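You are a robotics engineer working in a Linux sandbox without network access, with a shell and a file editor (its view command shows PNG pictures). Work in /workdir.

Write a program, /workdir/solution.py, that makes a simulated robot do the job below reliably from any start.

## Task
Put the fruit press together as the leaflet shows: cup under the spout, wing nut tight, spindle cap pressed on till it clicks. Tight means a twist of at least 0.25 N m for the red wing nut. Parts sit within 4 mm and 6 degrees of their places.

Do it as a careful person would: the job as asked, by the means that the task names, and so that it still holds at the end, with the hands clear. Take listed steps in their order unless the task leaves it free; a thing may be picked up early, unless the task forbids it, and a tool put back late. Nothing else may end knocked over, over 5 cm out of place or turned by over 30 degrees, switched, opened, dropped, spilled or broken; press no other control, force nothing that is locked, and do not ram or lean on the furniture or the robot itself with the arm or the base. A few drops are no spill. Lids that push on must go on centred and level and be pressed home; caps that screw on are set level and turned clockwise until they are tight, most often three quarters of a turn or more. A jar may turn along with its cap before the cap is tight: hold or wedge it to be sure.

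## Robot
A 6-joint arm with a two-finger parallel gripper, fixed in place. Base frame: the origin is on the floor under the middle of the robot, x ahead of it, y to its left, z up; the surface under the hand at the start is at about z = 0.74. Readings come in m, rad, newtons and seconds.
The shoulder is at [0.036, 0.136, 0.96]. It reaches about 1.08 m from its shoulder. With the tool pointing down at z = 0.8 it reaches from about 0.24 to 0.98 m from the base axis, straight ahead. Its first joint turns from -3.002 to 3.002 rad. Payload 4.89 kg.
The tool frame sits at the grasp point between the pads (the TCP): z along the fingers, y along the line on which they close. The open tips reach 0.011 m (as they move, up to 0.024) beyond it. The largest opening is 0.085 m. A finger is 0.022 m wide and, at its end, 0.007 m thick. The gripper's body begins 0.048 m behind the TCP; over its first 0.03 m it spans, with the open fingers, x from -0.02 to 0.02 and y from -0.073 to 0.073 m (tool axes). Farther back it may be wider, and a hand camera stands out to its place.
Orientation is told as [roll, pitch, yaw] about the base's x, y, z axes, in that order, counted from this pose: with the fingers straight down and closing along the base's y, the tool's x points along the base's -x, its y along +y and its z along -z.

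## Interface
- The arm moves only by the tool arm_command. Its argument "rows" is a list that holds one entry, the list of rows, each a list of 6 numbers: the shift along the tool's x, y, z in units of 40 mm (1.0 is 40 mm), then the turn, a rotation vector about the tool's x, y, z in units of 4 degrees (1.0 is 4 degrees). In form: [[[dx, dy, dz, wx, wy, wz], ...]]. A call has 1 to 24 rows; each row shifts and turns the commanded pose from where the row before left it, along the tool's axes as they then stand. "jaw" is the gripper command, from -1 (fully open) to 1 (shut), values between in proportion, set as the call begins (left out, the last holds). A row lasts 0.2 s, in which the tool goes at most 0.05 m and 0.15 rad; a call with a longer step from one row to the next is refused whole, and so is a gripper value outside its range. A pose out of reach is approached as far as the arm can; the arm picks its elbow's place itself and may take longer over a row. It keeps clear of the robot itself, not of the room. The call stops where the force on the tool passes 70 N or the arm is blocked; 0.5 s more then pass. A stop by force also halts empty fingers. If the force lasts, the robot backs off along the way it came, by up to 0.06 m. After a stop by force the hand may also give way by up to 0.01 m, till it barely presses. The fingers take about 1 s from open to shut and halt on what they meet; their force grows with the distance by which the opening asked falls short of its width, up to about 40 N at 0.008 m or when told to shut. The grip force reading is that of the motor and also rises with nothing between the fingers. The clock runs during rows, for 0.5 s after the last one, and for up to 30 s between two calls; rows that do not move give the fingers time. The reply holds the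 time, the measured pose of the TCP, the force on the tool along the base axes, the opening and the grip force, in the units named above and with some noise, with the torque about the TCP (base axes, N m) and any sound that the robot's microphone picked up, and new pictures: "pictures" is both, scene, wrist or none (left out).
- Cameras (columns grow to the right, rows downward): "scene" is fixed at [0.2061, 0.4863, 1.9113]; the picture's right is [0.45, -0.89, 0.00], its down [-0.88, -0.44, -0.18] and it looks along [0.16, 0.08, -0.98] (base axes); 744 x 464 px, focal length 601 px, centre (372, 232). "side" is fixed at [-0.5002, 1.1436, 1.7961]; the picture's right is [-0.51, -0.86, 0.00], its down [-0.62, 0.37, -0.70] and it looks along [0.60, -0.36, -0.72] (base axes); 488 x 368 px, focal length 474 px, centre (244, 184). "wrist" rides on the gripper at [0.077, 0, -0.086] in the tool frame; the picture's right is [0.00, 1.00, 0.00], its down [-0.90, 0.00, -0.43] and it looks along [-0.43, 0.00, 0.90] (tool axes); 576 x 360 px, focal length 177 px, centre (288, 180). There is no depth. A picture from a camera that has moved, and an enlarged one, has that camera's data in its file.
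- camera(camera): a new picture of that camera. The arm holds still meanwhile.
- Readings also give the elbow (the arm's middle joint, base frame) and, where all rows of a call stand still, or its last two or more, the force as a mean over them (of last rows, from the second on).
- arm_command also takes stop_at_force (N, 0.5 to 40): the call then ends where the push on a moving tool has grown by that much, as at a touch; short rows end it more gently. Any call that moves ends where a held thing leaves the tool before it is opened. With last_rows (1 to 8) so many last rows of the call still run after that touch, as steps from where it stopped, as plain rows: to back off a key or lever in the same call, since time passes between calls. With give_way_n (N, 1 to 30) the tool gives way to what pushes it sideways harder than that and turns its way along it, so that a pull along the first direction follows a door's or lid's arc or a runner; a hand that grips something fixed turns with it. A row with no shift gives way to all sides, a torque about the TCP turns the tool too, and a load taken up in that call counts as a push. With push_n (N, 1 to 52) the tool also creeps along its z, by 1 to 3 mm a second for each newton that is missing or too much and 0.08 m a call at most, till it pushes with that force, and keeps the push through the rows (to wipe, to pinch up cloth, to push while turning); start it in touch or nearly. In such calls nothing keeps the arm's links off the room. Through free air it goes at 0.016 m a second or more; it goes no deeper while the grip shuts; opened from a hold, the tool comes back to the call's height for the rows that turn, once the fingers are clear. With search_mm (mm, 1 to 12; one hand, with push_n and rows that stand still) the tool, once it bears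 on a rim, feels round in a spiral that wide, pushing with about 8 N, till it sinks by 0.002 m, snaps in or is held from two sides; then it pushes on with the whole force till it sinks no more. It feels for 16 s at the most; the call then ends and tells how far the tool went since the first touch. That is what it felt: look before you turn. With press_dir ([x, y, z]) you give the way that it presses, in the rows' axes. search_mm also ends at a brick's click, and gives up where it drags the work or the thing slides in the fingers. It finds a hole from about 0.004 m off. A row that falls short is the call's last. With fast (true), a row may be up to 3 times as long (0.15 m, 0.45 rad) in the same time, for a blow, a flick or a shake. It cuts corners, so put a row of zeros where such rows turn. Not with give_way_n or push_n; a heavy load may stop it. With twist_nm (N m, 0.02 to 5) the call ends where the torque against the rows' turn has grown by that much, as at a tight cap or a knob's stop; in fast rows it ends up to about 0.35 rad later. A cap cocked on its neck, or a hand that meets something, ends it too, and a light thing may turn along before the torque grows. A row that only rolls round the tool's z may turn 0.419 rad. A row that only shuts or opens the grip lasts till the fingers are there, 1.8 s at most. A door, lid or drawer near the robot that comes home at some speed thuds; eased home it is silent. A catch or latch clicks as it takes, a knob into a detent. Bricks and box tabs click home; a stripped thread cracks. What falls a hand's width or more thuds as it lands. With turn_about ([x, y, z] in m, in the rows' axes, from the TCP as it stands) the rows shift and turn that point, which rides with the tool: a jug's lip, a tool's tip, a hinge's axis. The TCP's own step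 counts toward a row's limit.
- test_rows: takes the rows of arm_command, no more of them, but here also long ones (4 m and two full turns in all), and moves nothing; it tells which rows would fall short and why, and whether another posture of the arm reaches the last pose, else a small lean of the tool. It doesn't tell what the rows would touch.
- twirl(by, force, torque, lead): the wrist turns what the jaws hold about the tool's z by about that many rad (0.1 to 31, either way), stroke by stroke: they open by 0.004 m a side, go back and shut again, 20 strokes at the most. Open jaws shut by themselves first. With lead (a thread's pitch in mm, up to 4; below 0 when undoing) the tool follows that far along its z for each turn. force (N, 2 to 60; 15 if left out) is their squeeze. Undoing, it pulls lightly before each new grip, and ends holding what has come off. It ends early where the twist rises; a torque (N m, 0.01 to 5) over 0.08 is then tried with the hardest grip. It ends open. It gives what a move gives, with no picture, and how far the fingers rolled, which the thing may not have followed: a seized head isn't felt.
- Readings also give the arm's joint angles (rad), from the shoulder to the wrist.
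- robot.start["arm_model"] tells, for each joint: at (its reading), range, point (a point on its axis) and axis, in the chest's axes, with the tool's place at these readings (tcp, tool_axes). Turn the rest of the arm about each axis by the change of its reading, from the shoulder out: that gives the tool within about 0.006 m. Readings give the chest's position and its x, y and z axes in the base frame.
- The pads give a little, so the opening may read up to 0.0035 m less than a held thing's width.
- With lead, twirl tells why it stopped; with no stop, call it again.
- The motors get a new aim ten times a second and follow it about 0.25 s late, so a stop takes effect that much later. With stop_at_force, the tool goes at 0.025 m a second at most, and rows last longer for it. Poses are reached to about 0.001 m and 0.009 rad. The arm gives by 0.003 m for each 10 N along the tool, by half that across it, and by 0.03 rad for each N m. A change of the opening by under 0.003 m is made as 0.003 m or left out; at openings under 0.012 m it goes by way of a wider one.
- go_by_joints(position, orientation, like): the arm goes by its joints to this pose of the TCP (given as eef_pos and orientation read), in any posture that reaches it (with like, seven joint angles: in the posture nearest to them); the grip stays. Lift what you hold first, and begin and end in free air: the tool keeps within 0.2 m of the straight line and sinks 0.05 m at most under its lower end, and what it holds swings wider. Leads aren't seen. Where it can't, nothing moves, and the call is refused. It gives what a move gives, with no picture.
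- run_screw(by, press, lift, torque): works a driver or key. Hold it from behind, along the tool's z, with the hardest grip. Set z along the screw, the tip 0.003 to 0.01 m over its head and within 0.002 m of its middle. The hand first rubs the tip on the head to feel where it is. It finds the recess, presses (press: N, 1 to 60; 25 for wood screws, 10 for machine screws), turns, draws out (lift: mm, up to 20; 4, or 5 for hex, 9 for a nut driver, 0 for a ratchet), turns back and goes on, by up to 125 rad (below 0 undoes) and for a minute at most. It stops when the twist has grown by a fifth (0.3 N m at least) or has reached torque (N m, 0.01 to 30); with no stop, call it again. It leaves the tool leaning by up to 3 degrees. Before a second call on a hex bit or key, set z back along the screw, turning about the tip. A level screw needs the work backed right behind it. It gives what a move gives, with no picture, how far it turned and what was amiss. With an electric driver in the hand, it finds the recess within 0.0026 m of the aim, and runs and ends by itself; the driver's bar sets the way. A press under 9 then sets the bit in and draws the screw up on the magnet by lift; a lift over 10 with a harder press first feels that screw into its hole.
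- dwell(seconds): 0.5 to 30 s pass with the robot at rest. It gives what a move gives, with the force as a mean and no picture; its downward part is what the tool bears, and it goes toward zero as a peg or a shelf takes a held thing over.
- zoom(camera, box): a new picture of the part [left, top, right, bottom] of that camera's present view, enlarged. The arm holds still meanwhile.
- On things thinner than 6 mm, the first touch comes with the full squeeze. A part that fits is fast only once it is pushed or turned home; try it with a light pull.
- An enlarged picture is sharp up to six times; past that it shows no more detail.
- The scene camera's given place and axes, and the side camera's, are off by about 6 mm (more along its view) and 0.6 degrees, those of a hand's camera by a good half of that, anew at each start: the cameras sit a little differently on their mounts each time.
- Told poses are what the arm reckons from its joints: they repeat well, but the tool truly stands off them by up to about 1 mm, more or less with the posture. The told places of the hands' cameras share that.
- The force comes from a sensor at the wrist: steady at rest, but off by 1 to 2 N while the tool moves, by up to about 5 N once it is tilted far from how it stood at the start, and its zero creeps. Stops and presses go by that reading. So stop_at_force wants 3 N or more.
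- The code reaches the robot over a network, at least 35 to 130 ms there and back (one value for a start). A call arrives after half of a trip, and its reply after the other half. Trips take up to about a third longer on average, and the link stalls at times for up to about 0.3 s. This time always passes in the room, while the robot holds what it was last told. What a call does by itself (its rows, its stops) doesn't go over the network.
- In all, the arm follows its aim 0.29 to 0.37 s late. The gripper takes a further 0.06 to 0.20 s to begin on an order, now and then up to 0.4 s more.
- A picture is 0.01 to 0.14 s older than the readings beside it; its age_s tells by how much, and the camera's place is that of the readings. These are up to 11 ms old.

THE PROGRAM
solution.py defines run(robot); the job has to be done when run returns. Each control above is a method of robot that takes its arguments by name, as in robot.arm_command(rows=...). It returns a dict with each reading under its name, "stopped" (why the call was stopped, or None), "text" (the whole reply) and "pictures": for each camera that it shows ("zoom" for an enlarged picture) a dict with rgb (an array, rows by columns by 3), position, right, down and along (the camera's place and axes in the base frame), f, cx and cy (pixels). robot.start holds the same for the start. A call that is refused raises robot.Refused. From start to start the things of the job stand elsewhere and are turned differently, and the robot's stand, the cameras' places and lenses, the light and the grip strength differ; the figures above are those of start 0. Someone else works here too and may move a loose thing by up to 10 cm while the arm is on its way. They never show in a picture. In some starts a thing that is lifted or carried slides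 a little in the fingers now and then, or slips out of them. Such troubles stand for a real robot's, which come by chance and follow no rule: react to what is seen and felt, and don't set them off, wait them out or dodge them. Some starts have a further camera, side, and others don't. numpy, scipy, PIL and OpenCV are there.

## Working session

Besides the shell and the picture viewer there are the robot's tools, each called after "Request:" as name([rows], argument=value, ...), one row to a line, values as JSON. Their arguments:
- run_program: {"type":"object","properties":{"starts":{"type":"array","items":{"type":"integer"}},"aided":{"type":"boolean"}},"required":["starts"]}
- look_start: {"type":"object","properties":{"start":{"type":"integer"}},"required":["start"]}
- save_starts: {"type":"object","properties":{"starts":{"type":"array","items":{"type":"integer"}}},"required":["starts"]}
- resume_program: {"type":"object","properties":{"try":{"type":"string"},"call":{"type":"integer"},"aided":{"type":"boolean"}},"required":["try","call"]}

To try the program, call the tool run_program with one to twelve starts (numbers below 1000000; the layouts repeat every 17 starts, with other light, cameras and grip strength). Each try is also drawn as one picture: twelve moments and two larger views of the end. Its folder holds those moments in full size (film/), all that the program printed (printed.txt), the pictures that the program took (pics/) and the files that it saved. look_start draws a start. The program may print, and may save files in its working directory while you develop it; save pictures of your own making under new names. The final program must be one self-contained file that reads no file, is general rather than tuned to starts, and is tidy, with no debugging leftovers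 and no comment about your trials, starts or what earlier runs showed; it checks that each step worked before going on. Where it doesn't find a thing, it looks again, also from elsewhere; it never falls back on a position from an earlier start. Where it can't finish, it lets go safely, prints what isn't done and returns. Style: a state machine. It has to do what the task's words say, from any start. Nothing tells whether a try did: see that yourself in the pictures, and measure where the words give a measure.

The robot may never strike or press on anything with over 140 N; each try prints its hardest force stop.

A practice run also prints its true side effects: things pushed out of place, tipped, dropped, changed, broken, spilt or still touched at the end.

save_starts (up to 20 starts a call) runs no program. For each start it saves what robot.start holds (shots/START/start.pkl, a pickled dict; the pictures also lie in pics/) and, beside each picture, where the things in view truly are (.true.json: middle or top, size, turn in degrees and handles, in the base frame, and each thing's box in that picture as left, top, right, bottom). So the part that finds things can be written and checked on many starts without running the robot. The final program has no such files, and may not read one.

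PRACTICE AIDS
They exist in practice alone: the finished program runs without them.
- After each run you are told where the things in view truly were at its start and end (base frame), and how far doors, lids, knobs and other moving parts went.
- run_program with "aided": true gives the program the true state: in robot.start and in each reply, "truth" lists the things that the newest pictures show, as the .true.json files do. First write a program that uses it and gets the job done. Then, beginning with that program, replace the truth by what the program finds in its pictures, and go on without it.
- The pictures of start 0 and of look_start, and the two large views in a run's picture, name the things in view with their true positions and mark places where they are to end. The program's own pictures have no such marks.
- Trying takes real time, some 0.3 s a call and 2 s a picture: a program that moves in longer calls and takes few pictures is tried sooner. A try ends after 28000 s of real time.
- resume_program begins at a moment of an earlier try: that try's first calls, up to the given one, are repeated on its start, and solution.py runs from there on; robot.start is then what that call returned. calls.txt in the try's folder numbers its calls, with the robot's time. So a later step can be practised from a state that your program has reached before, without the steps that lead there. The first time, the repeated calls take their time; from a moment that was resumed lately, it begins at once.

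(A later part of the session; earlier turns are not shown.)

```bash
cd /workdir && cut -c1-260 runs/011_start4/log.txt | grep -v -E 'jaw=0.4|GRASP|RELEASE|INSERT|stop_at_force=6|PLAN' | sed -e 's/ Tstand([^)]*)//' | head -150
```

```text
 SURVEY #0-5 cpu26.3 stand:0.57,0.23,0.21,0.18 rack:0.64,0.29,0.27,0.05 leaflet:0.56,0.27,0.25,0.22 pan:0.53,0.46,0.42,0.42 cage:0.55,0.53,0.46,0.30 cup:0.47,0.45,0.19,0.17 plate:0.78,0.78,0.12,0.12 wing nut:0.67,0.64,0.60,0.34 board:0.74,0.67,0.63,0.38 block:
stand 385 552 -133; rack 740 470 -50; leaflet 683 669 41; pan 234 883 43; cage 188 658 8; cup 482 323 -0; plate 568 268 0; wing nut 512 448 39; board 570 374 44; board 570 374 44; block 657 168 76; block 685 323 81; cap 474 684 -0
   #6 t29.5 jaw=-1.00 z330.6 F [0.2, 0.1, 0.2] M [0.01, 0.0, -0.01] w85.2/0N 
 CALIBRATE #5-15 cpu4.7 stand:0.60,0.59,0.59,0.58 cam[-2.0 -0.9 -4.8 | 0.4 0.0 0.2] stand[393.6 559.4 740.0 | -0.0 -0.0 -133.3]
   #16 t54.2 jaw=-0.78 z269.5 F [0.2, -0.6, 0.2] M [0.11, 0.03, 0.0] w76.4/0N 
cup APPROACH #15-18 cpu0.7 cup:0.95,0.95,0.09,0.04 plate:0.72 wing nut:0.70 dcup[-0.9 -2.8 -0.0 | -0.0 0.0 0.0] dplate[-1.0 -3.2 -0.0 | 0.0 0.0 0.0] dwing nut[-0.6 -2.0 0.0 | 0.0 -0.0 -0.3] Tcup(1.0 1.6 -0.0 -0 t0)
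cup AIM #18-20 cpu0.1 cup:0.89 dcup[0.1 -0.6 0.0 | 0.0 -0.0 0.0] Tcup(1.2 1.0 -0.0 -0 t0)
   #23 t66.3 jaw=-0.19 z50.1 F [0.7, 0.4, 1.0] M [-0.05, 0.09, 0.0] w56.4/20N 
cup CARRY #24-27 cpu0.2 stand:0.64 dstand[-1.3 0.5 -0.0 | -0.0 -0.0 0.0] Tcup(0.1 1.8 -0.0 0 t0)
cup ALIGN #27-29 cpu0.3 cup:0.84,0.83 stand:0.59 dstand[2.6 0.0 0.0 | 0.0 -0.0 -0.2] slide[-0.1 -0.6 -0.2 | -0.0 -0.3 0.0] Tcup(1.0 0.2 0.0 -0 t0)
   #30 t80.1 stop_at_force=5.00 z69.4 F [-0.2, 0.2, -1.0] M [-0.03, -0.02, -0.01] w56.4/20N 
   #31 t81.6 stop_at_force=4.00 z66.0 F [0.6, 0.1, 0.2] M [0.01, 0.09, 0.0] w56.4/20N stopped in row 4: touch STOP
   short 0.0
   #32 t82.9 jaw=-0.78 z66.0 F [0.4, 0.2, 0.3] M [-0.01, 0.05, 0.0] w76.4/0N 
   check 0.91 [-0.2 -0.6 -0.1 | 0.1 -0.2 -0.0]
cup CHECK #33-34 cpu0.2 cup:0.91,0.90 dcup[-0.3 -0.7 -0.0 | 0.1 -0.1 0.0] Tcup(1.0 1.4 0.0 -0 t0)
pan APPROACH #34-37 cpu1.0 pan:0.55,0.55,0.45,0.42 dpan[2.6 0.2 0.0 | -0.0 -0.0 -0.4] Tpan(0.7 2.0 -0.0 -1 t0)
pan AIM #37-39 cpu0.2 pan:0.47 dpan[0.3 -0.2 0.0 | 0.0 -0.0 0.9] Tpan(1.1 2.1 -0.0 0 t0)
   #42 t99.6 jaw=1.00 z30.4 F [0.4, -0.5, -0.2] M [0.14, 0.21, -0.01] w4.4/19N 
pan CARRY #43-45 cpu0.1
pan ALIGN #45-47 cpu0.3 pan:0.59,0.59 stand:0.49 dstand[-0.1 -0.1 -0.0 | 0.0 -0.0 0.0] slide[-1.0 -0.6 -0.1 | -0.4 -0.1 0.0] Tpan(0.5 0.7 -0.0 -0 t0)
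   #48 t116.1 stop_at_force=5.00 z161.5 F [2.2, 1.5, -2.9] M [-0.04, -0.19, 0.03] w4.8/19N 
   #49 t119.6 stop_at_force=5.00 z114.5 F [2.0, 0.8, -2.9] M [-0.02, -0.34, 0.05] w4.8/19N 
   #50 t121.3 stop_at_force=4.00 z110.1 F [2.6, 1.1, -1.3] M [0.03, -0.26, 0.02] w4.8/19N 
   short 0.3
   check 0.57 [-0.1 -1.0 -0.1 | 0.0 0.2 0.4]
pan CHECK #52-53 cpu0.2 pan:0.57,0.55 dpan[-0.2 -1.0 0.1 | 0.0 0.3 -0.3] Tpan(0.9 1.5 0.1 -1 t0)
   #54 t126.2 jaw=0.25 z152.9 F [0.4, 0.5, -0.4] M [-0.07, 0.06, -0.01] w32.0/0N 
cage APPROACH #53-56 cpu1.1 cage:0.57,0.57,0.51,0.51 stand:0.47 dstand[-0.3 0.0 0.0 | -0.0 -0.0 0.4] dcage[0.4 1.2 0.0 | 0.0 -0.0 -0.2] Tcage(0.3 1.6 -0.0 -0 t0)
cage AIM #56-58 cpu0.2 cage:0.52 dcage[-0.2 -0.5 0.0 | 0.0 0.0 -0.1] Tcage(0.2 1.0 -0.0 -0 t0)
   #61 t138.9 jaw=0.84 z78.8 F [0.6, -0.1, -0.4] M [0.05, 0.09, 0.03] w14.0/16N 
cage CARRY #62-65 cpu0.3 stand:0.51 dstand[0.0 -0.1 0.0 | -0.0 0.0 -0.6] Tcage(0.2 1.5 2.0 0 t1)
cage ALIGN #65-67 cpu0.5 cage:0.46,0.45 stand:0.39 dstand[-0.0 0.6 0.0 | -0.0 -0.0 -0.1] slide[-0.1 -0.2 0.1 | 0.6 -0.6 0.0] Tcage(-0.3 1.1 1.0 0 t0)
   #68 t150.6 stop_at_force=5.00 z166.9 F [0.5, 0.2, -2.1] M [-0.13, 0.02, 0.01] w14.0/16N 
   #69 t152.3 stop_at_force=4.00 z163.3 F [0.5, 0.4, -1.6] M [-0.13, 0.0, -0.01] w14.0/16N stopped in row 5: touch STOP
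   short 0.2
   #70 t154.1 jaw=0.58 z163.0 F [0.2, 0.2, 0.0] M [-0.03, 0.02, -0.02] w17.6/0N 
   check 0.45 [0.5 0.2 0.6 | 0.2 0.1 0.0]
cage CHECK #71-72 cpu0.4 cage:0.45,0.43 dcage[0.2 0.5 0.0 | 0.4 0.2 0.0] Tcage(1.1 1.5 -0.0 0 t0) Tcage(1.1 1.5 -0.0 0 t0)
stave 3 APPROACH #72-75 cpu0.5 rack:0.78 wing nut:0.74 board:0.50,0.49 block:0.62 drack[3.7 -2.1 0.0 | 0.0 -0.0 -0.4] dwing nut[-0.4 0.1 -0.0 | -0.0 -0.0 -0.2] dboard[-1.8 -2.0 -0.0 | 0.0 -0.0 -0.6] dboard[-2.0 -1.7 -0.0 | 0.0 -0.0 -0.8] dblock[-4.5 -0.0 -0.0 
stave 3 AIM #75-77 cpu0.1 stave:0.95 dstave[0.4 0.0 0.0 | 0.3 0.1 0.1] Tcage(1.1 1.5 -0.0 0 t0) Tstave(0.9 0.6 -0.0 0 t0)
   #80 t167.5 jaw=0.97 z102.1 F [0.6, 0.4, -0.1] M [-0.04, 0.08, -0.01] w8.8/21N 
stave 3 CARRY #81-85 cpu0.5 stand:0.39 dstand[-0.3 -0.7 0.0 | 0.0 0.0 0.2] Tcage(0.8 2.2 -0.0 0 t0) Tstave(0.5 1.1 -0.7 0 t1)
stave 3 ALIGN #85-87 cpu0.4 stave:0.72,0.59 stand:0.36 cage:0.38 dstand[0.5 -0.2 0.0 | 0.0 -0.0 -0.2] dcage[-0.4 -0.8 0.0 | -0.4 0.1 -0.3] slide[0.2 -0.3 -0.7 | -0.2 -1.3 -1.8] Tcage(0.1 1.6 0.0 0 t0) Tstave(-1.0 1.4 -0.1 1 t1)
   #88 t185.0 stop_at_force=5.00 z181.9 F [0.1, -0.1, -0.5] M [0.0, -0.01, 0.01] w8.8/21N 
   #89 t186.7 stop_at_force=4.00 z178.2 F [0.6, -0.1, 2.4] M [0.02, 0.06, -0.01] w8.8/21N 
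   short 0.5
   check 0.80 [-2.6 -0.8 1.2 | -0.0 0.5 -1.2]
stave 3 CHECK #91-92 cpu0.1 stave:0.82,0.80 dstave[-0.9 -0.8 0.0 | -0.1 -0.1 -1.2] Tcage(0.1 1.6 0.0 0 t0) Tstave(0.3 2.4 -0.1 0 t0)
stave 4 APPROACH #92-96 cpu0.4 rack:0.78 wing nut:0.74 board:0.57,0.55 block:0.68 drack[-0.0 -0.2 0.0 | 0.0 0.0 -0.0] dwing nut[-0.2 -0.2 -0.0 | -0.0 -0.0 0.2] dboard[-0.3 -0.2 -0.0 | 0.0 -0.0 0.2] dboard[-0.2 -0.3 -0.0 | 0.0 -0.0 0.3] dblock[-0.1 -0.0 -0.0 | 
stave 4 AIM #96-98 cpu0.1 stave:0.96 dstave[0.4 0.2 0.0 | 0.3 -0.0 0.1] Tcage(0.1 1.6 0.0 0 t0) Tstave(0.4 0.7 -0.0 0 t0)
   #101 t205.0 jaw=0.97 z102.4 F [0.4, 0.0, 0.2] M [0.0, 0.06, -0.02] w8.8/21N 
stave 4 CARRY #102-105 cpu0.5 stand:0.37 dstand[-0.2 0.4 0.0 | 0.0 -0.0 -0.2] Tcage(0.5 1.5 0.0 -0 t0) Tstave(1.2 0.9 0.0 -0 t0)
stave 4 ALIGN #105-107 cpu0.7 stave:0.66,0.53 stand:0.37 cage:0.42 dstand[-0.0 0.6 -0.0 | 0.0 0.0 -0.5] dcage[0.9 -0.0 0.0 | 0.2 -0.3 -0.4] slide[-0.2 -0.2 0.3 | -0.1 -0.6 -1.6] Tcage(1.3 1.1 0.0 -0 t0) Tstave(2.4 0.4 0.2 2 t1)
   #108 t218.9 stop_at_force=5.00 z182.6 F [0.7, 0.5, 0.6] M [-0.03, 0.07, 0.01] w8.8/20N 
   #109 t220.6 stop_at_force=4.00 z178.7 F [0.5, 1.5, 3.7] M [0.05, 0.07, 0.0] w8.8/21N 
   short -0.3
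   check 0.70 [-5.9 0.1 2.0 | -0.1 1.3 -1.0]
stave 4 CHECK #111-112 cpu0.1 stave:0.79,0.70 dstave[-2.7 -0.0 0.0 | -0.2 -0.0 -1.0] Tcage(3.3 0.1 0.0 -0 t0) Tstave(0.7 0.8 0.2 -0 t0)
stave 2 APPROACH #112-115 cpu0.2 rack:0.80 wing nut:0.74 board:0.62,0.61 block:0.65 drack[-0.1 -0.1 0.0 | 0.0 0.0 -0.0] dwing nut[-0.3 0.1 -0.0 | 0.0 0.0 -0.0] dboard[-0.2 0.2 -0.0 | 0.0 -0.0 -0.0] dboard[-0.2 0.2 -0.0 | 0.0 -0.0 -0.0] dblock[-0.4 -0.0 -0.0 | 
stave 2 AIM #115-117 cpu0.1 stave:0.95 dstave[0.3 0.0 0.0 | 0.3 -0.0 0.0] Tcage(3.3 0.1 0.0 -0 t0) Tstave(0.4 0.7 -0.0 0 t0)
   #120 t234.9 jaw=0.97 z102.6 F [0.5, -0.1, -0.4] M [0.03, 0.06, 0.0] w8.8/21N 
stave 2 CARRY #121-125 cpu0.4 stand:0.37 dstand[0.7 -2.7 -0.0 | 0.0 -0.0 0.4] Tcage(0.9 1.4 0.0 -0 t0) Tstave(-0.1 3.2 0.2 -0 t0)
stave 2 ALIGN #125-127 cpu0.6 stave:0.80,0.59 stand:0.32 cage:0.45 dstand[-0.2 0.1 0.0 | -0.0 -0.0 -0.2] dcage[-0.1 0.0 0.0 | -0.2 0.3 -0.3] slide[0.1 -0.3 0.6 | -0.3 -0.7 -1.8] Tcage(0.8 1.5 0.0 -0 t0) Tstave(0.9 2.9 -0.2 2 t1)
   #128 t251.4 stop_at_force=5.00 z182.7 F [0.1, 0.1, -0.1] M [-0.02, 0.01, 0.0] w8.8/21N 
   #129 t253.2 stop_at_force=4.00 z179.1 F [-0.5, -0.9, 3.6] M [-0.01, 0.05, 0.01] w8.8/20N 
   short 0.3
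   check 0.79 [-3.7 -1.6 1.3 | -0.9 0.7 -1.7]
stave 2 CHECK #131-132 cpu0.2 stave:0.82,0.79 dstave[-1.8 -0.4 0.0 | -0.1 -0.0 -1.6] Tcage(0.8 2.5 0.0 1 t0) Tstave(0.6 2.1 -0.2 0 t0)
stave 5 APPROACH #132-135 cpu0.4 rack:0.80 wing nut:0.77 board:0.71,0.71 block:0.72 drack[0.3 0.1 0.0 | 0.0 0.0 0.0] dwing nut[0.1 -0.5 -0.0 | -0.0 -0.0 0.2] dboard[0.0 -0.5 -0.0 | 0.0 -0.0 0.1] dboard[0.0 -0.5 -0.0 | 0.0 -0.0 -0.0] dblock[-0.1 -0.0 -0.0 | 0.0
stave 5 AIM #135-137 cpu0.1 stave:0.97 dstave[0.4 0.1 0.0 | 0.3 -0.1 0.0] Tcage(0.8 2.5 0.0 1 t0) Tstave(1.2 0.6 -0.0 0 t0)
   #140 t269.8 jaw=0.97 z103.1 F [0.4, 0.1, -0.4] M [-0.01, 0.06, 0.0] w8.8/21N 
stave 5 CARRY #141-144 cpu0.4 stand:0.36 dstand[0.6 1.3 -0.0 | 0.0 0.0 -0.1] Tcage(1.3 1.2 0.0 1 t0) Tstave(-0.4 1.1 1.3 1 t0)
stave 5 ALIGN #144-146 cpu0.5 stave:0.78,0.49 stand:0.35 cage:0.47 dstand[0.2 -0.2 0.0 | 0.0 0.0 -0.6] dcage[-0.1 -0.0 -0.0 | 0.1 -0.3 -0.6] slide[-0.8 -0.2 0.8 | 0.0 -0.9 -1.6] Tcage(1.2 1.2 0.0 -0 t0) Tstave(1.1 1.5 0.1 2 t1)
   #147 t283.8 stop_at_force=5.00 z183.5 F [-0.2, -0.2, -0.3] M [-0.01, 0.0, 0.01] w8.8/21N 
   #148 t285.4 stop_at_force=4.00 z179.3 F [0.0, 0.4, 3.0] M [-0.15, 0.05, -0.01] w8.8/21N 
   short -0.1
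   check 0.82 [-3.1 -0.5 1.7 | -0.2 1.0 -1.4]
stave 5 CHECK #150-151 cpu0.1 stave:0.87,0.82 dstave[-0.5 0.2 0.0 | 0.3 -0.1 -1.3] Tcage(1.2 1.2 0.0 -0 t0) Tstave(1.5 1.4 0.1 -0 t0)
stave 1 APPROACH #151-154 cpu0.3 rack:0.83 board:0.73,0.70 block:0.64 drack[-0.4 0.1 0.0 | 0.0 0.0 -0.1] dboard[0.0 0.7 -0.0 | -0.0 -0.0 0.0] dboard[0.0 0.6 -0.0 | -0.0 -0.0 0.1] dblock[1.0 -0.5 -0.0 | 0.0 -0.0 -0.4] Tcage(1.2 1.2 
stave 1 AIM #154-156 cpu0.1 stave:0.90 dstave[0.7 0.2 0.0 | 0.3 -0.1 0.1] Tcage(1.2 1.2 0.0 -0 t0) Tstave(0.5 0.9 -0.0 0 t0)
   #159 t300.1 jaw=0.97 z102.9 F [0.7, 0.4, 0.5] M [-0.04, 0.11, -0.01] w8.8/20N 
stave 1 CARRY #160-163 cpu0.4 stand:0.37 dstand[-0.3 -0.4 0.0 | 0.0 0.0 1.6] Tcage(1.1 1.7 0.0 2 t0) Tstave(0.1 2.0 1.0 -0 t0)
stave 1 ALIGN #163-165 cpu0.7 stave:0.74,0.64 stand:0.31 cage:0.41 dstand[0.2 0.1 0.0 | -0.0 0.0 -1.5] dcage[-0.3 -0.1 0.0 | 0.1 0.4 -1.4] slide[0.2 -0.3 0.7 | -0.1 -0.5 -1.7] Tcage(0.8 1.7 0.0 0 t0) Tstave(1.1 1.7 0.6 2 t1)
stave 1 ALIGN #165-167 cpu0.6 stave:0.75,0.68 stand:0.33 cage:0.44 dstand[-0.1 -0.1 0.0 | 0.0 0.0 0.1] dcage[-0.0 0.1 0.0 | 0.0 -0.0 0.0] slide[0.0 0.0 0.1 | -0.1 -0.2 -0.1] Tcage(0.8 1.9 0.0 0 t0) Tstave(1.1 2.9 -0.4 2 t1)
   #168 t316.9 stop_at_force=5.00 z182.9 F [0.1, 0.1, -0.6] M [-0.01, -0.01, 0.01] w8.8/20N 
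   #169 t318.6 stop_at_force=4.00 z179.1 F [0.2, -0.3, 2.7] M [-0.01, 0.08, -0.03] w8.8/21N 
   short 0.2
   check 0.79 [-4.5 -1.5 2.2 | -0.3 1.1 -1.7]
stave 1 CHECK #171-172 cpu0.1 stave:0.85,0.79 dstave[-1.6 -0.8 0.0 | 0.2 -0.1 -1.6] Tcage(-0.2 2.9 0.0 1 t0) Tstave(1.1 2.1 -0.4 1 t0)
stave 6 APPROACH #172-175 cpu0.4 rack:0.85 wing nut:0.79 board:0.56,0.56 block:0.63 drack[0.3 0.0 -0.0 | 0.0 0.0 0.0] dwing nut[0.5 0.6 -0.0 | -0.0 -0.0 -0.5] dboard[0.4 -0.1 -0.0 | 0.0 -0.0 -0.2] dboard[0.3 -0.2 -0.0 | 0.0 -0.0 -0.1] dblock[-0.5 0.6 -0.0 | 0.
stave 6 AIM #175-177 cpu0.1 stave:0.92 dstave[0.2 0.2 0.0 | 0.3 -0.1 -0.1] Tcage(-0.2 2.9 0.0 1 t0) Tstave(1.2 1.1 -0.0 -0 t0)
   #180 t333.9 jaw=0.97 z102.0 F [1.0, 0.0, -0.1] M [0.0, 0.13, 0.0] w8.8/20N 
stave 6 CARRY #181-184 cpu0.5 stand:0.36 dstand[0.1 0.9 -0.0 | 0.0 -0.0 0.2] Tcage(0.4 2.2 0.0 1 t0) Tstave(-0.0 2.0 -0.6 0 t1)
stave 6 ALIGN #184-186 cpu0.4 stave:0.77,0.56 stand:0.33 cage:0.43 dstand[-0.1 0.1 0.0 | 0.0 0.0 -1.3] dcage[0.4 -0.0 0.0 | -0.0 -0.4 -1.4] slide[0.3 -0.3 -0.5 | -0.2 -0.7 -1.7] Tcage(0.7 2.0 0.0 -0 t0) Tstave(1.0 2.2 1.0 2 t1)
stave 6 ALIGN #186-188 cpu0.6 stave:0.71,0.66 stand:0.34 cage:0.42 dstand[0.1 0.0 0.0 | 0.0 0.0 0.0] dcage[-0.1 -0.2 0.0 | -0.0 0.1 0.1] slide[0.2 0.0 -0.2 | 0.0 -0.2 -0.2] Tcage(0.6 1.9 0.0 -0 t0) Tstave(0.9 2.0 1.1 2 t1)
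   #189 t351.1 stop_at_force=5.00 z181.7 F [0.6, 0.7, 0.0] M [-0.05, 0.13, 0.0] w8.8/21N 
   #190 t352.8 stop_at_force=4.00 z177.9 F [0.1, 0.0, 3.6] M [-0.06, 0.1, 0.02] w8.8/21N 
   short -0.0
   check 0.86 [-2.4 -1.1 2.1 | -0.3 1.0 -1.8]
stave 6 CHECK #192-193 cpu0.2 stave:0.87,0.86 dstave[0.4 -1.0 0.0 | -0.2 -0.1 -1.8] Tcage(0.6 1.9 0.0 -0 t0) Tstave(1.9 1.9 0.1 0 t0)
stave 10 APPROACH #193-196 cpu0.3 rack:0.80 wing nut:0.76 board:0.60,0.57 block:0.58 drack[0.1 0.1 0.0 | 0.0 0.0 0.0] dwing nut[-0.1 -0.3 -0.0 | 0.0 -0.0 0.4] dboard[-0.1 -0.3 -0.0 | 0.0 -0.0 -0.0] dboard[-0.1 -0.3 0.0 | 0.0 -0.0 0.0] dblock[-0.2 -0.2 -0.0 | 0
stave 10 AIM #196-198 cpu0.1 stave:0.94 dstave[0.4 -0.0 0.0 | 0.4 -0.1 0.0] Tcage(0.6 1.9 0.0 -0 t0) Tstave(0.7 0.9 -0.0 0 t0)
   #201 t367.9 jaw=0.97 z103.1 F [0.7, 0.1, -0.3] M [0.02, 0.09, -0.01] w8.8/21N 
stave 10 CARRY #202-205 cpu0.4 stand:0.38 dstand[-0.5 0.3 -0.0 | 0.0 0.0 1.3] Tcage(1.2 2.0 0.0 1 t0) Tstave(0.6 0.9 0.8 0 t1)
stave 10 ALIGN #205-207 cpu0.5 stave:0.77,0.60 stand:0.33 cage:0.41 dstand[0.2 0.1 0.0 | -0.0 0.0 -1.2] dcage[-0.0 -0.2 0.0 | 0.2 0.1 -1.3] slide[-1.0 -0.2 1.0 | -0.2 -0.6 -1.7] Tcage(1.1 1.9 0.0 0 t0) Tstave(1.3 1.1 -0.4 1 t1)
stave 10 ALIGN #207-209 cpu0.6 stave:0.81,0.64 stand:0.36 cage:0.43 dstand[-0.3 0.1 0.0 | -0.0 0.0 0.0] dcage[0.1 0.2 0.0 | 0.1 0.0 -0.0] slide[-0.4 -0.0 0.3 | -0.1 0.1 -0.1] Tcage(1.3 2.0 0.0 0 t0) Tstave(3.5 3.3 -0.5 2 t1)
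   #210 t383.4 stop_at_force=5.00 z183.2 F [0.4, 0.1, 0.1] M [0.0, 0.02, 0.0] w8.8/21N 
   #211 t385.1 stop_at_force=4.00 z179.3 F [0.5, -0.3, 2.9] M [-0.02, 0.13, -0.01] w8.8/21N 
   short -0.1
   check 0.82 [-4.9 -1.5 2.3 | -0.8 1.1 -1.8]
stave 10 CHECK #213-214 cpu0.2 stave:0.84,0.82 dstave[-1.6 -0.6 0.0 | -0.1 -0.2 -1.7] Tcage(1.3 2.0 0.0 1 t0) Tstave(2.3 2.0 -0.5 0 t0)
stave 7 APPROACH #214-217 cpu0.4 rack:0.82 wing nut:0.70 board:0.65,0.63 block:0.68 drack[-0.1 0.0 0.0 | 0.0 0.0 -0.0] dwing nut[-0.1 -0.2 -0.0 | 0.0 -0.0 -0.0] dboard[0.0 0.0 -0.0 | 0.0 -0.0 -0.2] dblock[-0.0 0.1 -0.0 | 0.0 -0.0 -0.6] Tstand(0.3 -1.1 0.0 -3 t
stave 7 AIM #217-219 cpu0.1 stave:0.94 dstave[0.4 -0.1 0.0 | 0.3 -0.2 -0.0] Tcage(1.3 2.0 0.0 1 t0) Tstave(0.9 1.0 -0.0 0 t0)
   #222 t399.6 jaw=0.97 z102.6 F [1.1, 0.4, 0.2] M [-0.03, 0.15, -0.01] w9.2/21N 
stave 7 CARRY #223-227 cpu0.5 stand:0.36 dstand[-0.3 -0.5 -0.0 | 0.0 0.0 1.4] Tcage(1.2 2.6 0.0 2 t0) Tstave(1.0 1.4 0.8 -1 t0)
stave 7 ALIGN #227-229 cpu0.5 stave:0.73,0.57 stand:0.30 cage:0.41 dcage[-0.1 -1.1 0.0 | -0.2 -0.3 -1.7] slide[-0.8 -0.2 0.5 | -0.0 -0.9 -1.7] Tcage(0.6 1.7 0.0 1 t0) Tstave(0.2 3.3 0.7 2 t1)
stave 7 ALIGN #229-231 cpu0.5 stave:0.75,0.60 stand:0.36 cage:0.44 dstand[-0.1 0.3 -0.0 | -0.0 -0.0 -1.1] dcage[0.2 -0.0 -0.0 | -0.1 0.0 -1.0] slide[1.0 -0.0 -1.5 | -0.0 2.1 -0.2] Tcage(0.8 1.6 0.0 -0 t0) Tstave(1.2 -0.7 0.8 2 t1)
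   #232 t418.6 stop_at_force=5.00 z182.2 F [0.8, 0.2, 0.2] M [-0.05, 0.11, 0.01] w8.8/21N 
   #233 t420.2 stop_at_force=4.00 z178.5 F [0.6, 0.4, 0.6] M [-0.06, 0.08, 0.01] w8.8/21N stopped in row 5: touch STOP
   short 1.2
   check 0.78 [1.5 -0.5 1.6 | 0.2 0.3 -1.4]
stave 7 CHECK #235-236 cpu0.2 stave:0.78,0.64 dstave[-1.9 -0.9 0.0 | -0.1 0.1 -1.3] Tcage(0.8 0.6 0.0 1 t0) Tstave(1.3 -2.5 -0.2 1 t0)
stave 9 APPROACH #236-239 cpu0.4 rack:0.84 wing nut:0.77 board:0.65,0.65 block:0.69 drack[-0.1 -0.0 0.0 | 0.0 0.0 -0.0] dwing nut[-0.1 0.1 -0.0 | -0.0 -0.0 0.0] dboard[-0.1 0.1 -0.0 | 0.0 -0.0 0.1] dboard[-0.1 0.1 -0.0 | 0.0 -0.0 0.2] dblock[0.1 -0.2 -0.0 | 0.
stave 9 AIM #239-241 cpu0.1 stave:0.95 dstave[0.3 -0.3 0.0 | 0.3 0.1 0.0] Tcage(0.8 0.6 0.0 1 t0) Tstave(-0.0 0.1 -0.0 0 t0)
   #244 t436.5 jaw=0.97 z102.7 F [0.8, 0.1, 0.3] M [-0.02, 0.13, -0.01] w9.2/21N 
stave 9 CARRY #245-248 cpu0.4 stand:0.39 dstand[-0.4 -0.2 -0.0 | 0.0 0.0 0.9] Tcage(1.0 1.0 0.0 2 t0) Tstave(-0.2 1.0 0.8 1 t0)
stave 9 ALIGN #248-250 cpu0.6 stave:0.70,0.53 stand:0.33 cage:0.44 dstand[0.1 0.0 0.0 | 0.0 0.0 -1.7] dcage[-0.0 0.2 0.0 | 0.3 -0.1 -1.7] slide[-0.1 -0.2 0.5 | -0.1 -0.8 -1.6] Tcage(1.1 1.2 0.0 -0 t0) Tstave(2.1 1.6 -0.5 1 t0)
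stave 9 ALIGN #250-252 cpu0.6 stave:0.68,0.64 stand:0.34 cage:0.42 dstand[0.1 -0.2 -0.0 | 0.0 -0.0 -0.1] dcage[-0.3 0.0 -0.0 | -0.0 0.0 0.0] slide[0.1 -0.0 -0.1 | -0.1 -0.0 -0.2] Tcage(0.8 1.3 0.0 -0 t0) Tstave(1.9 0.7 -0.4 2 t1)
   #253 t452.3 stop_at_force=5.00 z182.3 F [0.5, 0.6, -0.3] M [-0.09, 0.04, -0.01] w8.8/21N 
   #254 t454.0 stop_at_force=4.00 z178.7 F [1.2, 0.0, 0.3] M [0.02, 0.14, -0.01] w8.8/21N stopped in row 5: touch STOP
   short 0.3
   check 0.82 [-5.2 -1.1 2.2 | -0.4 1.4 -1.8]
stave 9 CHECK #256-257 cpu0.1 stave:0.82,0.82 dstave[-1.9 -0.6 0.0 | -0.1 -0.1 -1.8] Tcage(1.8 1.3 0.0 1 t0) Tstave(2.0 0.5 -0.4 0 t0)
stave 8 APPROACH #257-260 cpu0.3 rack:0.86 board:0.64,0.63 block:0.61 drack[0.4 0.1 0.0 | 0.0 0.0 0.0] dboard[0.2 -0.2 -0.0 | -0.0 -0.0 0.3] dboard[0.1 -0.2 -0.0 | -0.0 -0.0 0.2] dblock[-0.3 0.2 -0.0 | -0.0 -0.0 0.3] Tcage(1.8 1.3 0.
stave 8 AIM #260-262 cpu0.1 stave:0.95 dstave[0.2 -0.4 0.0 | 0.3 -0.0 0.0] Tcage(1.8 1.3 0.0 1 t0) Tstave(0.6 -0.1 -0.0 0 t0)
   #265 t468.4 jaw=0.97 z102.9 F [0.8, 0.6, 0.2] M [-0.08, 0.1, 0.0] w8.8/21N 
stave 8 CARRY #266-270 cpu3.1 stand:0.30,0.30,0.28,0.28 dstand[-0.0 -1.3 -0.0 | 0.0 -0.0 -0.6] Tcage(0.9 2.3 0.0 0 t0) Tstave(0.4 1.3 0.5 -1 t0)
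stave 8 ALIGN #270-272 cpu0.6 stave:0.70,0.54 stand:0.26 cage:0.44 dcage[-0.0 -0.4 0.0 | -0.4 0.1 -0.1] slide[-0.7 -0.2 0.5 | -0.2 -0.6 -2.0] Tcage(0.7 2.0 0.0 0 t0) Tstave(-0.8 2.0 -0.1 2 t1)
   #273 t489.0 stop_at_force=5.00 z182.7 F [-0.2, 0.0, 0.7] M [-0.06, 0.05, 0.02] w8.8/21N 
   #274 t490.7 stop_at_force=4.00 z178.8 F [0.0, -0.3, 3.3] M [-0.02, 0.07, 0.02] w8.8/20N 
   short -0.2
   check 0.92 [-3.6 -0.5 1.6 | 0.2 0.3 -1.8]
stave 8 CHECK #276-277 cpu0.1 stave:0.92,0.92 dstave[-1.9 -0.5 -0.0 | 0.2 -0.2 -1.8] Tcage(-1.3 3.0 0.0 0 t0) Tstave(0.9 1.9 -0.1 -0 t0)
   #278 t495.7 jaw=0.27 z221.4 F [0.4, 0.7, -0.5] M [-0.12, 0.05, -0.03] w31.2/0N 
board 1 APPROACH #277-281 cpu1.3 board:0.75,0.75,0.72,0.14 wing nut:0.77 block:0.53 dwing nut[-0.3 0.4 0.0 | -0.0 0.0 0.1] dboard[-0.4 0.5 -0.0 | -0.0 -0.0 -0.2] dboard[-0.3 0.5 -0.0 | -0.0 -0.0 -0.1] dblock[-0.1 0.1 -0.0 | -0.0 -0.0 0.5] Tstand(-0.5 0.9 -0.0 
board 1 AIM #281-283 cpu0.1 board:0.74 dboard[-0.2 0.0 0.0 | -0.0 -0.0 -0.1] Tcage(-1.3 3.0 0.0 0 t0) Tboard(0.3 0.7 -0.0 -0 t0)
   #286 t511.8 jaw=0.79 z61.2 F [0.2, 0.5, -0.6] M [-0.03, 0.04, 0.0] w18.8/20N 
board 1 CARRY #287-289 cpu0.2
board 1 ALIGN #289-291 cpu0.7 board:0.72,0.72 stand:0.34 dstand[-0.0 2.0 0.0 | 0.0 0.0 1.0] slide[-0.6 -0.7 -0.1 | -0.2 0.2 -0.0] Tcage(0.1 1.6 0.0 1 t0) Tboard(1.9 1.3 1.0 0 t0)
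```

```bash
cd /workdir; ls; ls src dev; wc -l src/*.py dev/*.py; cat src/00_head.py src/10_geometry.py src/20_models.py
```

```text
__pycache__
dev
mont.py
pics
runs
shots
solution.py
src
start0
dev:
b1.py
b2.py
build.sh
c1.py
col.py
d1.py
d2.py
d3.py
dA.pkl
dB.pkl
dB2.pkl
e1.py
e2.py
e3.py
explib.py
f1.py
f2.py
fitlib.py
g1.py
hooks.py
lf.py
lf2.py
lib.py
models.py
ms.py
ov.py
p1.py
resume.py
survey0.py
t2.py
tri.py
truth.py

src:
00_head.py
10_geometry.py
20_models.py
30_robot_model.py
40_vision.py
50_planning.py
60_arm.py
65_world.py
70_job.py
    11 src/00_head.py
   195 src/10_geometry.py
   113 src/20_models.py
    64 src/30_robot_model.py
   331 src/40_vision.py
    87 src/50_planning.py
   100 src/60_arm.py
    72 src/65_world.py
   249 src/70_job.py
    15 dev/b1.py
    11 dev/b2.py
    17 dev/c1.py
    20 dev/col.py
    16 dev/d1.py
    12 dev/d2.py
     9 dev/d3.py
    23 dev/e1.py
    45 dev/e2.py
    15 dev/e3.py
    73 dev/explib.py
    21 dev/f1.py
    19 dev/f2.py
   104 dev/fitlib.py
    15 dev/g1.py
   120 dev/hooks.py
    13 dev/lf.py
    12 dev/lf2.py
  1238 dev/lib.py
    35 dev/models.py
    12 dev/ms.py
    11 dev/ov.py
    21 dev/p1.py
     9 dev/resume.py
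    17 dev/survey0.py
     4 dev/t2.py
    31 dev/tri.py
    63 dev/truth.py
  3223 total
"""Assembles the fruit press as its leaflet shows. Lengths are in mm, angles in rad, poses are 4x4 matrices."""
import copy
import functools
import itertools
from collections import Counter, namedtuple

import cv2
import numpy as np
from scipy.spatial import ConvexHull
from scipy.spatial.distance import cdist
from scipy.spatial.transform import Rotation
# ---------------------------------------------------------------- geometry

X, Y, Z = np.eye(3)


def unit(v):
    return np.asarray(v, float) / np.linalg.norm(v)


def wrap(angle, period=2 * np.pi):
    return (angle + period / 2) % period - period / 2


def heading(angle):
    return np.array([np.cos(angle), np.sin(angle), 0.0])


def pose(shift=(0, 0, 0), turn=(0, 0, 0)):
    """A 4x4 pose from a shift and a rotation vector."""
    T = np.eye(4)
    T[:3, :3] = cv2.Rodrigues(np.asarray(turn, float))[0]
    T[:3, 3] = shift
    return T


def flat(x, y, z, yaw=0.0):
    return pose((x, y, z), (0, 0, yaw))


def frame(origin, y_axis, z_axis):
    T = np.eye(4)
    T[:3, :3] = np.c_[np.cross(y_axis, z_axis), y_axis, z_axis]
    T[:3, 3] = origin
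    return T


inverse = np.linalg.inv


def carry(T, points):
    return np.asarray(points, float) @ T[:3, :3].T + T[:3, 3]


def shifted(T, by):
    return pose(by) @ T


def turned(T, turn, about):
    """T turned by a rotation vector of the outer frame about a point of that frame."""
    return pose(about, turn) @ pose(-np.asarray(about, float)) @ T


def turn_of(T):
    return Rotation.from_matrix(T[:3, :3]).as_rotvec()


def yaw_of(T):
    return np.arctan2(T[1, 0] - T[0, 1], T[0, 0] + T[1, 1])


def tilt_of(T):
    return np.arccos(np.clip(T[2, 2], -1, 1))


def gap(A, B):
    """Distance and angle between two poses."""
    return np.linalg.norm(A[:3, 3] - B[:3, 3]), np.linalg.norm(turn_of(inverse(A) @ B))


def between(A, B, share):
    T = A @ pose(turn=share * turn_of(inverse(A) @ B))
    T[:3, 3] = A[:3, 3] + share * (B[:3, 3] - A[:3, 3])
    return T


def box(xs, ys, zs):
    return np.array(list(itertools.product(xs, ys, zs)), float)


def prism(outline, zs):
    return np.array([(x, y, z) for x, y in outline for z in zs], float)


def lathe(profile, sides=24, angles=None):
    """Corners of a convex solid of revolution, from (radius, height) pairs."""
    angles = np.arange(sides) * 2 * np.pi / sides if angles is None else angles
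    widen = 1 + (angles[1] - angles[0]) ** 2 / 12
    return np.array([(r * widen * np.cos(a), r * widen * np.sin(a), z) for r, z in profile for a in angles])


def tube(profile, sides=16, skip=0.0):
    """A hollow solid of revolution as convex wedges, open over +-skip about its x axis."""
    cuts = np.linspace(skip, 2 * np.pi - skip, sides + 1)
    return [lathe(profile, angles=cuts[i:i + 2]) for i in range(sides)]


def around(solids, count):
    return [carry(flat(0, 0, 0, 2 * np.pi * i / count), s) for i in range(count) for s in solids]


class Shape:
    """A rigid thing as a union of convex solids, each with the name of its colour."""

    def __init__(self, **solids):
        self.solids = [np.asarray(s, float) for group in solids.values() for s in group]
        self.colours = np.array([name for name, group in solids.items() for _ in group])
        self.planes, ends, normals, first = [], [], [], 0
        for corners in self.solids:
            hull = ConvexHull(corners)
            _, unique = np.unique(np.round(hull.equations, 4), axis=0, return_index=True)
            self.planes.append(hull.equations[unique])
            face = hull.equations[:, :3]
            for i, neighbours in enumerate(hull.neighbors):
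                for k, j in enumerate(neighbours):
                    if j > i and face[i] @ face[j] < 0.9999:
                        ends.append(first + np.delete(hull.simplices[i], k))
                        normals.append((face[i], face[j]))
            first += len(corners)
        self.corners = np.vstack(self.solids)
        self.edge_ends, self.edge_normals = np.array(ends), np.array(normals)
        self.centres = np.array([(s.min(0) + s.max(0)) / 2 for s in self.solids])
        self.radii = np.array([np.linalg.norm(s - c, axis=1).max() for s, c in zip(self.solids, self.centres)])
        self.middle = (self.corners.min(0) + self.corners.max(0)) / 2
        self.radius = np.linalg.norm(self.corners - self.middle, axis=1).max()

    def skeleton(self):
        """Points along the edges, a few mm apart."""
        points = np.vstack([np.linspace(a, b, int(np.linalg.norm(b - a) / 5) + 2) for a, b in self.corners[self.edge_ends]])
        return points[np.unique(np.round(points / 2.5), axis=0, return_index=True)[1]]

    def cast(self, eye, rays):
        """Distance to the first hit of each unit ray, the normal there and the solid hit (-1: none)."""
        depth, normal, solid = np.full(len(rays), np.inf), np.zeros((len(rays), 3)), np.full(len(rays), -1)
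        to = self.centres - eye
        near = (to @ rays.T) ** 2 > ((to ** 2).sum(1) - self.radii ** 2)[:, None]
        for i in np.flatnonzero(near.any(1)):
            k, planes = np.flatnonzero(near[i]), self.planes[i]
            slope = rays[k] @ planes[:, :3].T + 1e-12
            t = -(planes[:, :3] @ eye + planes[:, 3]) / slope
            enters = np.where(slope < 0, t, -np.inf)
            face, t_in = enters.argmax(1), enters.max(1)
            hit = (t_in < np.where(slope > 0, t, np.inf).min(1)) & (t_in > 0) & (t_in < depth[k])
            depth[k[hit]], normal[k[hit]], solid[k[hit]] = t_in[hit], planes[face[hit], :3], i
        return depth, normal, solid

    def distance(self, points, within):
        """A lower bound of each point's distance from the shape, up to `within`; below 0 inside."""
        least = np.full(len(points), float(within))
        near = cdist(self.centres, points) < self.radii[:, None] + within
        for i in np.flatnonzero(near.any(1)):
            planes = self.planes[i]
            least[near[i]] = np.minimum(least[near[i]], (points[near[i]] @ planes[:, :3].T + planes[:, 3]).max(1))
        return least


class Thing:
    """A shape at a place. It may ride on another thing, and it is fitted to pictures about its pivot."""

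    def __init__(self, shape, place, kind=None, carrier=None):
        self.shape, self.place, self.kind, self.carrier = shape, place, kind, carrier
        self.pivot = inverse(place) @ pose(self.middle)

    @property
    def middle(self):
        return carry(self.place, self.shape.middle)

    @property
    def corners(self):
        return carry(self.place, self.shape.corners)

    def at(self, place):
        return Thing(self.shape, place, self.kind)

    def cast(self, eye, rays):
        return self.shape.cast(carry(inverse(self.place), eye), rays @ self.place[:3, :3])

    def distance(self, points, within):
        points = points[np.linalg.norm(points - self.middle, axis=1) < self.shape.radius + within]
        return self.shape.distance(carry(inverse(self.place), points), within).min(initial=within)

    def apart(self, other, within):
        """The room between two things, up to `within`."""
        if np.linalg.norm(self.middle - other.middle) > self.shape.radius + other.shape.radius + within:
            return within
        return min(a.distance(carry(b.place, b.shape.skeleton), within) for a, b in ((self, other), (other, self)))


def joined(base, riders):
    """A thing and those that ride on it, as one."""
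    solids = {}
    for thing in [base] + list(riders):
        for colour, solid in zip(thing.shape.colours, thing.shape.solids):
            solids.setdefault(str(colour), []).append(carry(inverse(base.place) @ thing.place, solid))
    return Thing(Shape(**solids), base.place, base.kind)
# ---------------------------------------------------------------- the parts
# Each part is drawn standing on z = 0. The stand's origin lies under the spindle and its x axis points at the cup.

TABLE = 740.0
PAN_FLOOR, THREAD_TOP, SPINDLE_TOP = 84.0, 198.0, 211.0
STAVE_CIRCLE = 62.0

# A way to take a part: where the pads' lowest point lies, the line on which they close, the way the
# fingers point, the part's width there and the opening with which the hand comes.
Pinch = namedtuple('Pinch', 'tip across down width opening')


class Kind:
    """A sort of part: its shape, in how many turns about z it looks the same (0: in all), and its pinches."""

    def __init__(self, name, shape, turns, pinches=()):
        self.name, self.shape, self.turns, self.pinches = name, shape, turns, list(pinches)


def all_round(pinch, count):
    turns = [flat(0, 0, 0, 2 * np.pi * i / count) for i in range(count)]
    return [Pinch(*(carry(T, v) for v in pinch[:3]), *pinch[3:]) for T in turns]


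def stand_shape():
    ring = tube([(27.5, 14), (30.5, 14), (32.2, 19), (29.2, 19)], 24)
    posts = [box((84, 95), (15.1 * s, 20 * s), (80, 97)) for s in (-1, 1)]
    return Shape(oak=[box((-76, 160), (-72, 72), (0, 14))] + [s + 124 * X for s in ring],
                 red=[lathe([(56, 74), (56, 80)], 40), lathe([(46, 14), (46, 19), (42, 22)], 32),
                      lathe([(20, 22), (20, 74)]), box((40, 95), (-20, 20), (74, 80))] + posts,
                 steel=[lathe([(7.2, 80), (7.2, THREAD_TOP)]),
                        lathe([(6, THREAD_TOP), (6, SPINDLE_TOP - 1.5), (4.5, SPINDLE_TOP)])])


def pan_shape():
    wall = tube([(73.1, 0), (75.6, 0), (81.3, 22), (78.3, 22)], 30, skip=0.165)
    floor = tube([(8.5, 0), (73, 0), (73, 4), (8.5, 4)], 10)
    boss = tube([(8.5, 4), (12, 4), (12, 16), (8.5, 16)], 16)
    ribs = around([box((-2, 2), (10, 48), (4, 10))], 2)
    spout = [box((74, 118), (11 * s, 14 * s), (0, 20)) for s in (-1, 1)] + [box((68, 118), (-11, 11), (0, 4))]
    return Shape(white=wall + floor + boss + ribs + spout)


def cage_shape():
    def band(profile):
        return [(r, side * r * np.tan(np.pi / 10), z) for r, z in profile for side in (-1, 1)]

    def hoop(low, top):
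        side = np.array([(57, 14.75, low), (67, 14.75, low), (57, 14.75, top - 5), (67, 14.75, top - 5),
                         (55.8, 15.95, top), (68.2, 15.95, top)])
        return [band([(55, low), (57, low), (57, top - 5), (55.8, top), (55, top)]),
                band([(69, low), (67, low), (67, top - 5), (68.2, top), (69, top)]),
                np.vstack([side, carry(flat(0, 0, 0, np.pi / 5), side * (1, -1, 1))])]

    rod = lathe([(1.8, 14), (1.8, 54)], 8) + 65.7 * heading(np.pi / 10)
    return Shape(iron=around(hoop(0, 14) + hoop(54, 66) + [rod], 10))


def board_shape():
    def arc(first, last, count):
        return [53.3 * heading(a)[:2] for a in np.linspace(first, last, count)]

    notch, end = np.arcsin(13 / 53.3), np.arccos(2.5 / 53.3)
    wing = prism([(2.5, 13)] + arc(notch, end, 9), (0, 14))
    middle = prism([(13, 13), (13, -13)] + arc(-notch, notch, 4), (0, 14))
    ridges = [box((18, 38), ys, (36, 42)) for ys in ((-35, -32), (-8, 8), (32, 35))]
    return Shape(oak=[wing, wing * (1, -1, 1), middle, box((18, 38), (-35, 35), (14, 36))] + ridges)


def nut_shape():
    wing = [(x, side * (7 - (x - 14) * 0.07), z) for side in (-1, 1)
            for x, z in ((14, 2.5), (46, 10), (46, 24), (40, 26), (14, 19))]
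    return Shape(red=tube([(8, 0), (16, 0), (16, 20), (8, 20)], 24) + around([wing], 2))


def leaflet_shape():
    """The sheet leans back along +x. Low ridges stand for the lines between its panels, patches for the drawings."""
    lines = [prism([(0, y - 1), (-0.4, y), (0, y + 1)], (6, 265)) for y in (-102.5, 0, 102.5)]
    lines += [prism([(0, z - 1), (-0.4, z), (0, z + 1)], (-205, 205))[:, (0, 2, 1)] for z in (92, 178, 265)]
    patch = np.vstack([box((0,), (-28, 28), (-20, 20)), -0.5 * X])
    drawings = [patch + (0, y, z) for y in (-154, -51, 51, 154) for z in (33, 120, 206)]
    lean = pose((0, 0, 5), (0, np.pi / 6, 0))
    return Shape(white=[carry(lean, solid) for solid in [box((0, 0.5), (-210, 210), (0, 297))] + lines],
                 ink=[carry(lean, solid) for solid in drawings])


def rim_pinches():
    lean = np.radians(14.3)
    rim = Pinch(np.array([75.9, 0, 6.5]), heading(0) * np.cos(lean) - Z * np.sin(lean),
                -heading(0) * np.sin(lean) - Z * np.cos(lean), 2.7, 22)
    return all_round(rim, 24)[2:-1]


STAND = Kind('stand', stand_shape(), 1, all_round(Pinch(160 * Z, X, -Z, 14, 40), 12)[:6])
LEAFLET = Kind('leaflet', leaflet_shape(), 1)
RACK = Kind('rack', Shape(walnut=[box((-117, 117), (-41.5, 41.5), (0, 28))]), 2)
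RACK_SLOTS = [flat(45 * i, 24 * j, 8) for j in (-1, 1) for i in range(-2, 3)]
CUP = Kind('cup', Shape(blue=tube([(22.5, 0), (25, 0), (28, 52), (25.5, 52)], 24) + [lathe([(24, 0), (24, 3)])]), 0,
           all_round(Pinch(30 * Z, Y, -Z, 55, 76), 12)[:6])
PAN = Kind('pan', pan_shape(), 1, rim_pinches())
CAGE = Kind('cage', cage_shape(), 10, all_round(Pinch(np.array([62, 0, 54.5]), X, -Z, 14, 32), 10))
STAVE = Kind('stave', Shape(pine=[box((-14, 14), (-4.5, 4.5), (0, 88))]), 2,
             [Pinch(70 * Z, Y, -Z, 9, 24), Pinch(72 * Z, X, -Z, 28, 31.5)])
BOARD = Kind('board', board_shape(), 1, [Pinch(np.array([24, 0, 36.8]), Y, unit((-0.04, 0, -1)), 16, 31),
                                         Pinch(np.array([28, 0, 22]), X, -Z, 20, 42)])
BLOCK = Kind('block', Shape(walnut=[box((-38, 38), (-10, 10), (0, 38))]), 2,
             [Pinch(np.array([x, 0, 25]), Y, -Z, 20, 38) for x in (-23, 0, 23)] + [Pinch(15 * Z, X, -Z, 76, 85)])
PLATE = Kind('plate', Shape(black=tube([(8.7, 0), (38, 0), (38, 6), (8.7, 6)], 24)
                            + tube([(8.7, 6), (15, 6), (15, 22), (8.7, 22)], 24)), 0,
             all_round(Pinch(8.5 * Z, Y, -Z, 30, 50), 12)[:6])
NUT = Kind('wing nut', nut_shape(), 2, [Pinch(4 * Z, Y, -Z, 32, 52)])
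CAP = Kind('cap', Shape(black=[lathe([(11, 0), (11, 12), (8, 15)])]), 0,
           all_round(Pinch(3 * Z, Y, -Z, 22, 42), 12)[:6])
```

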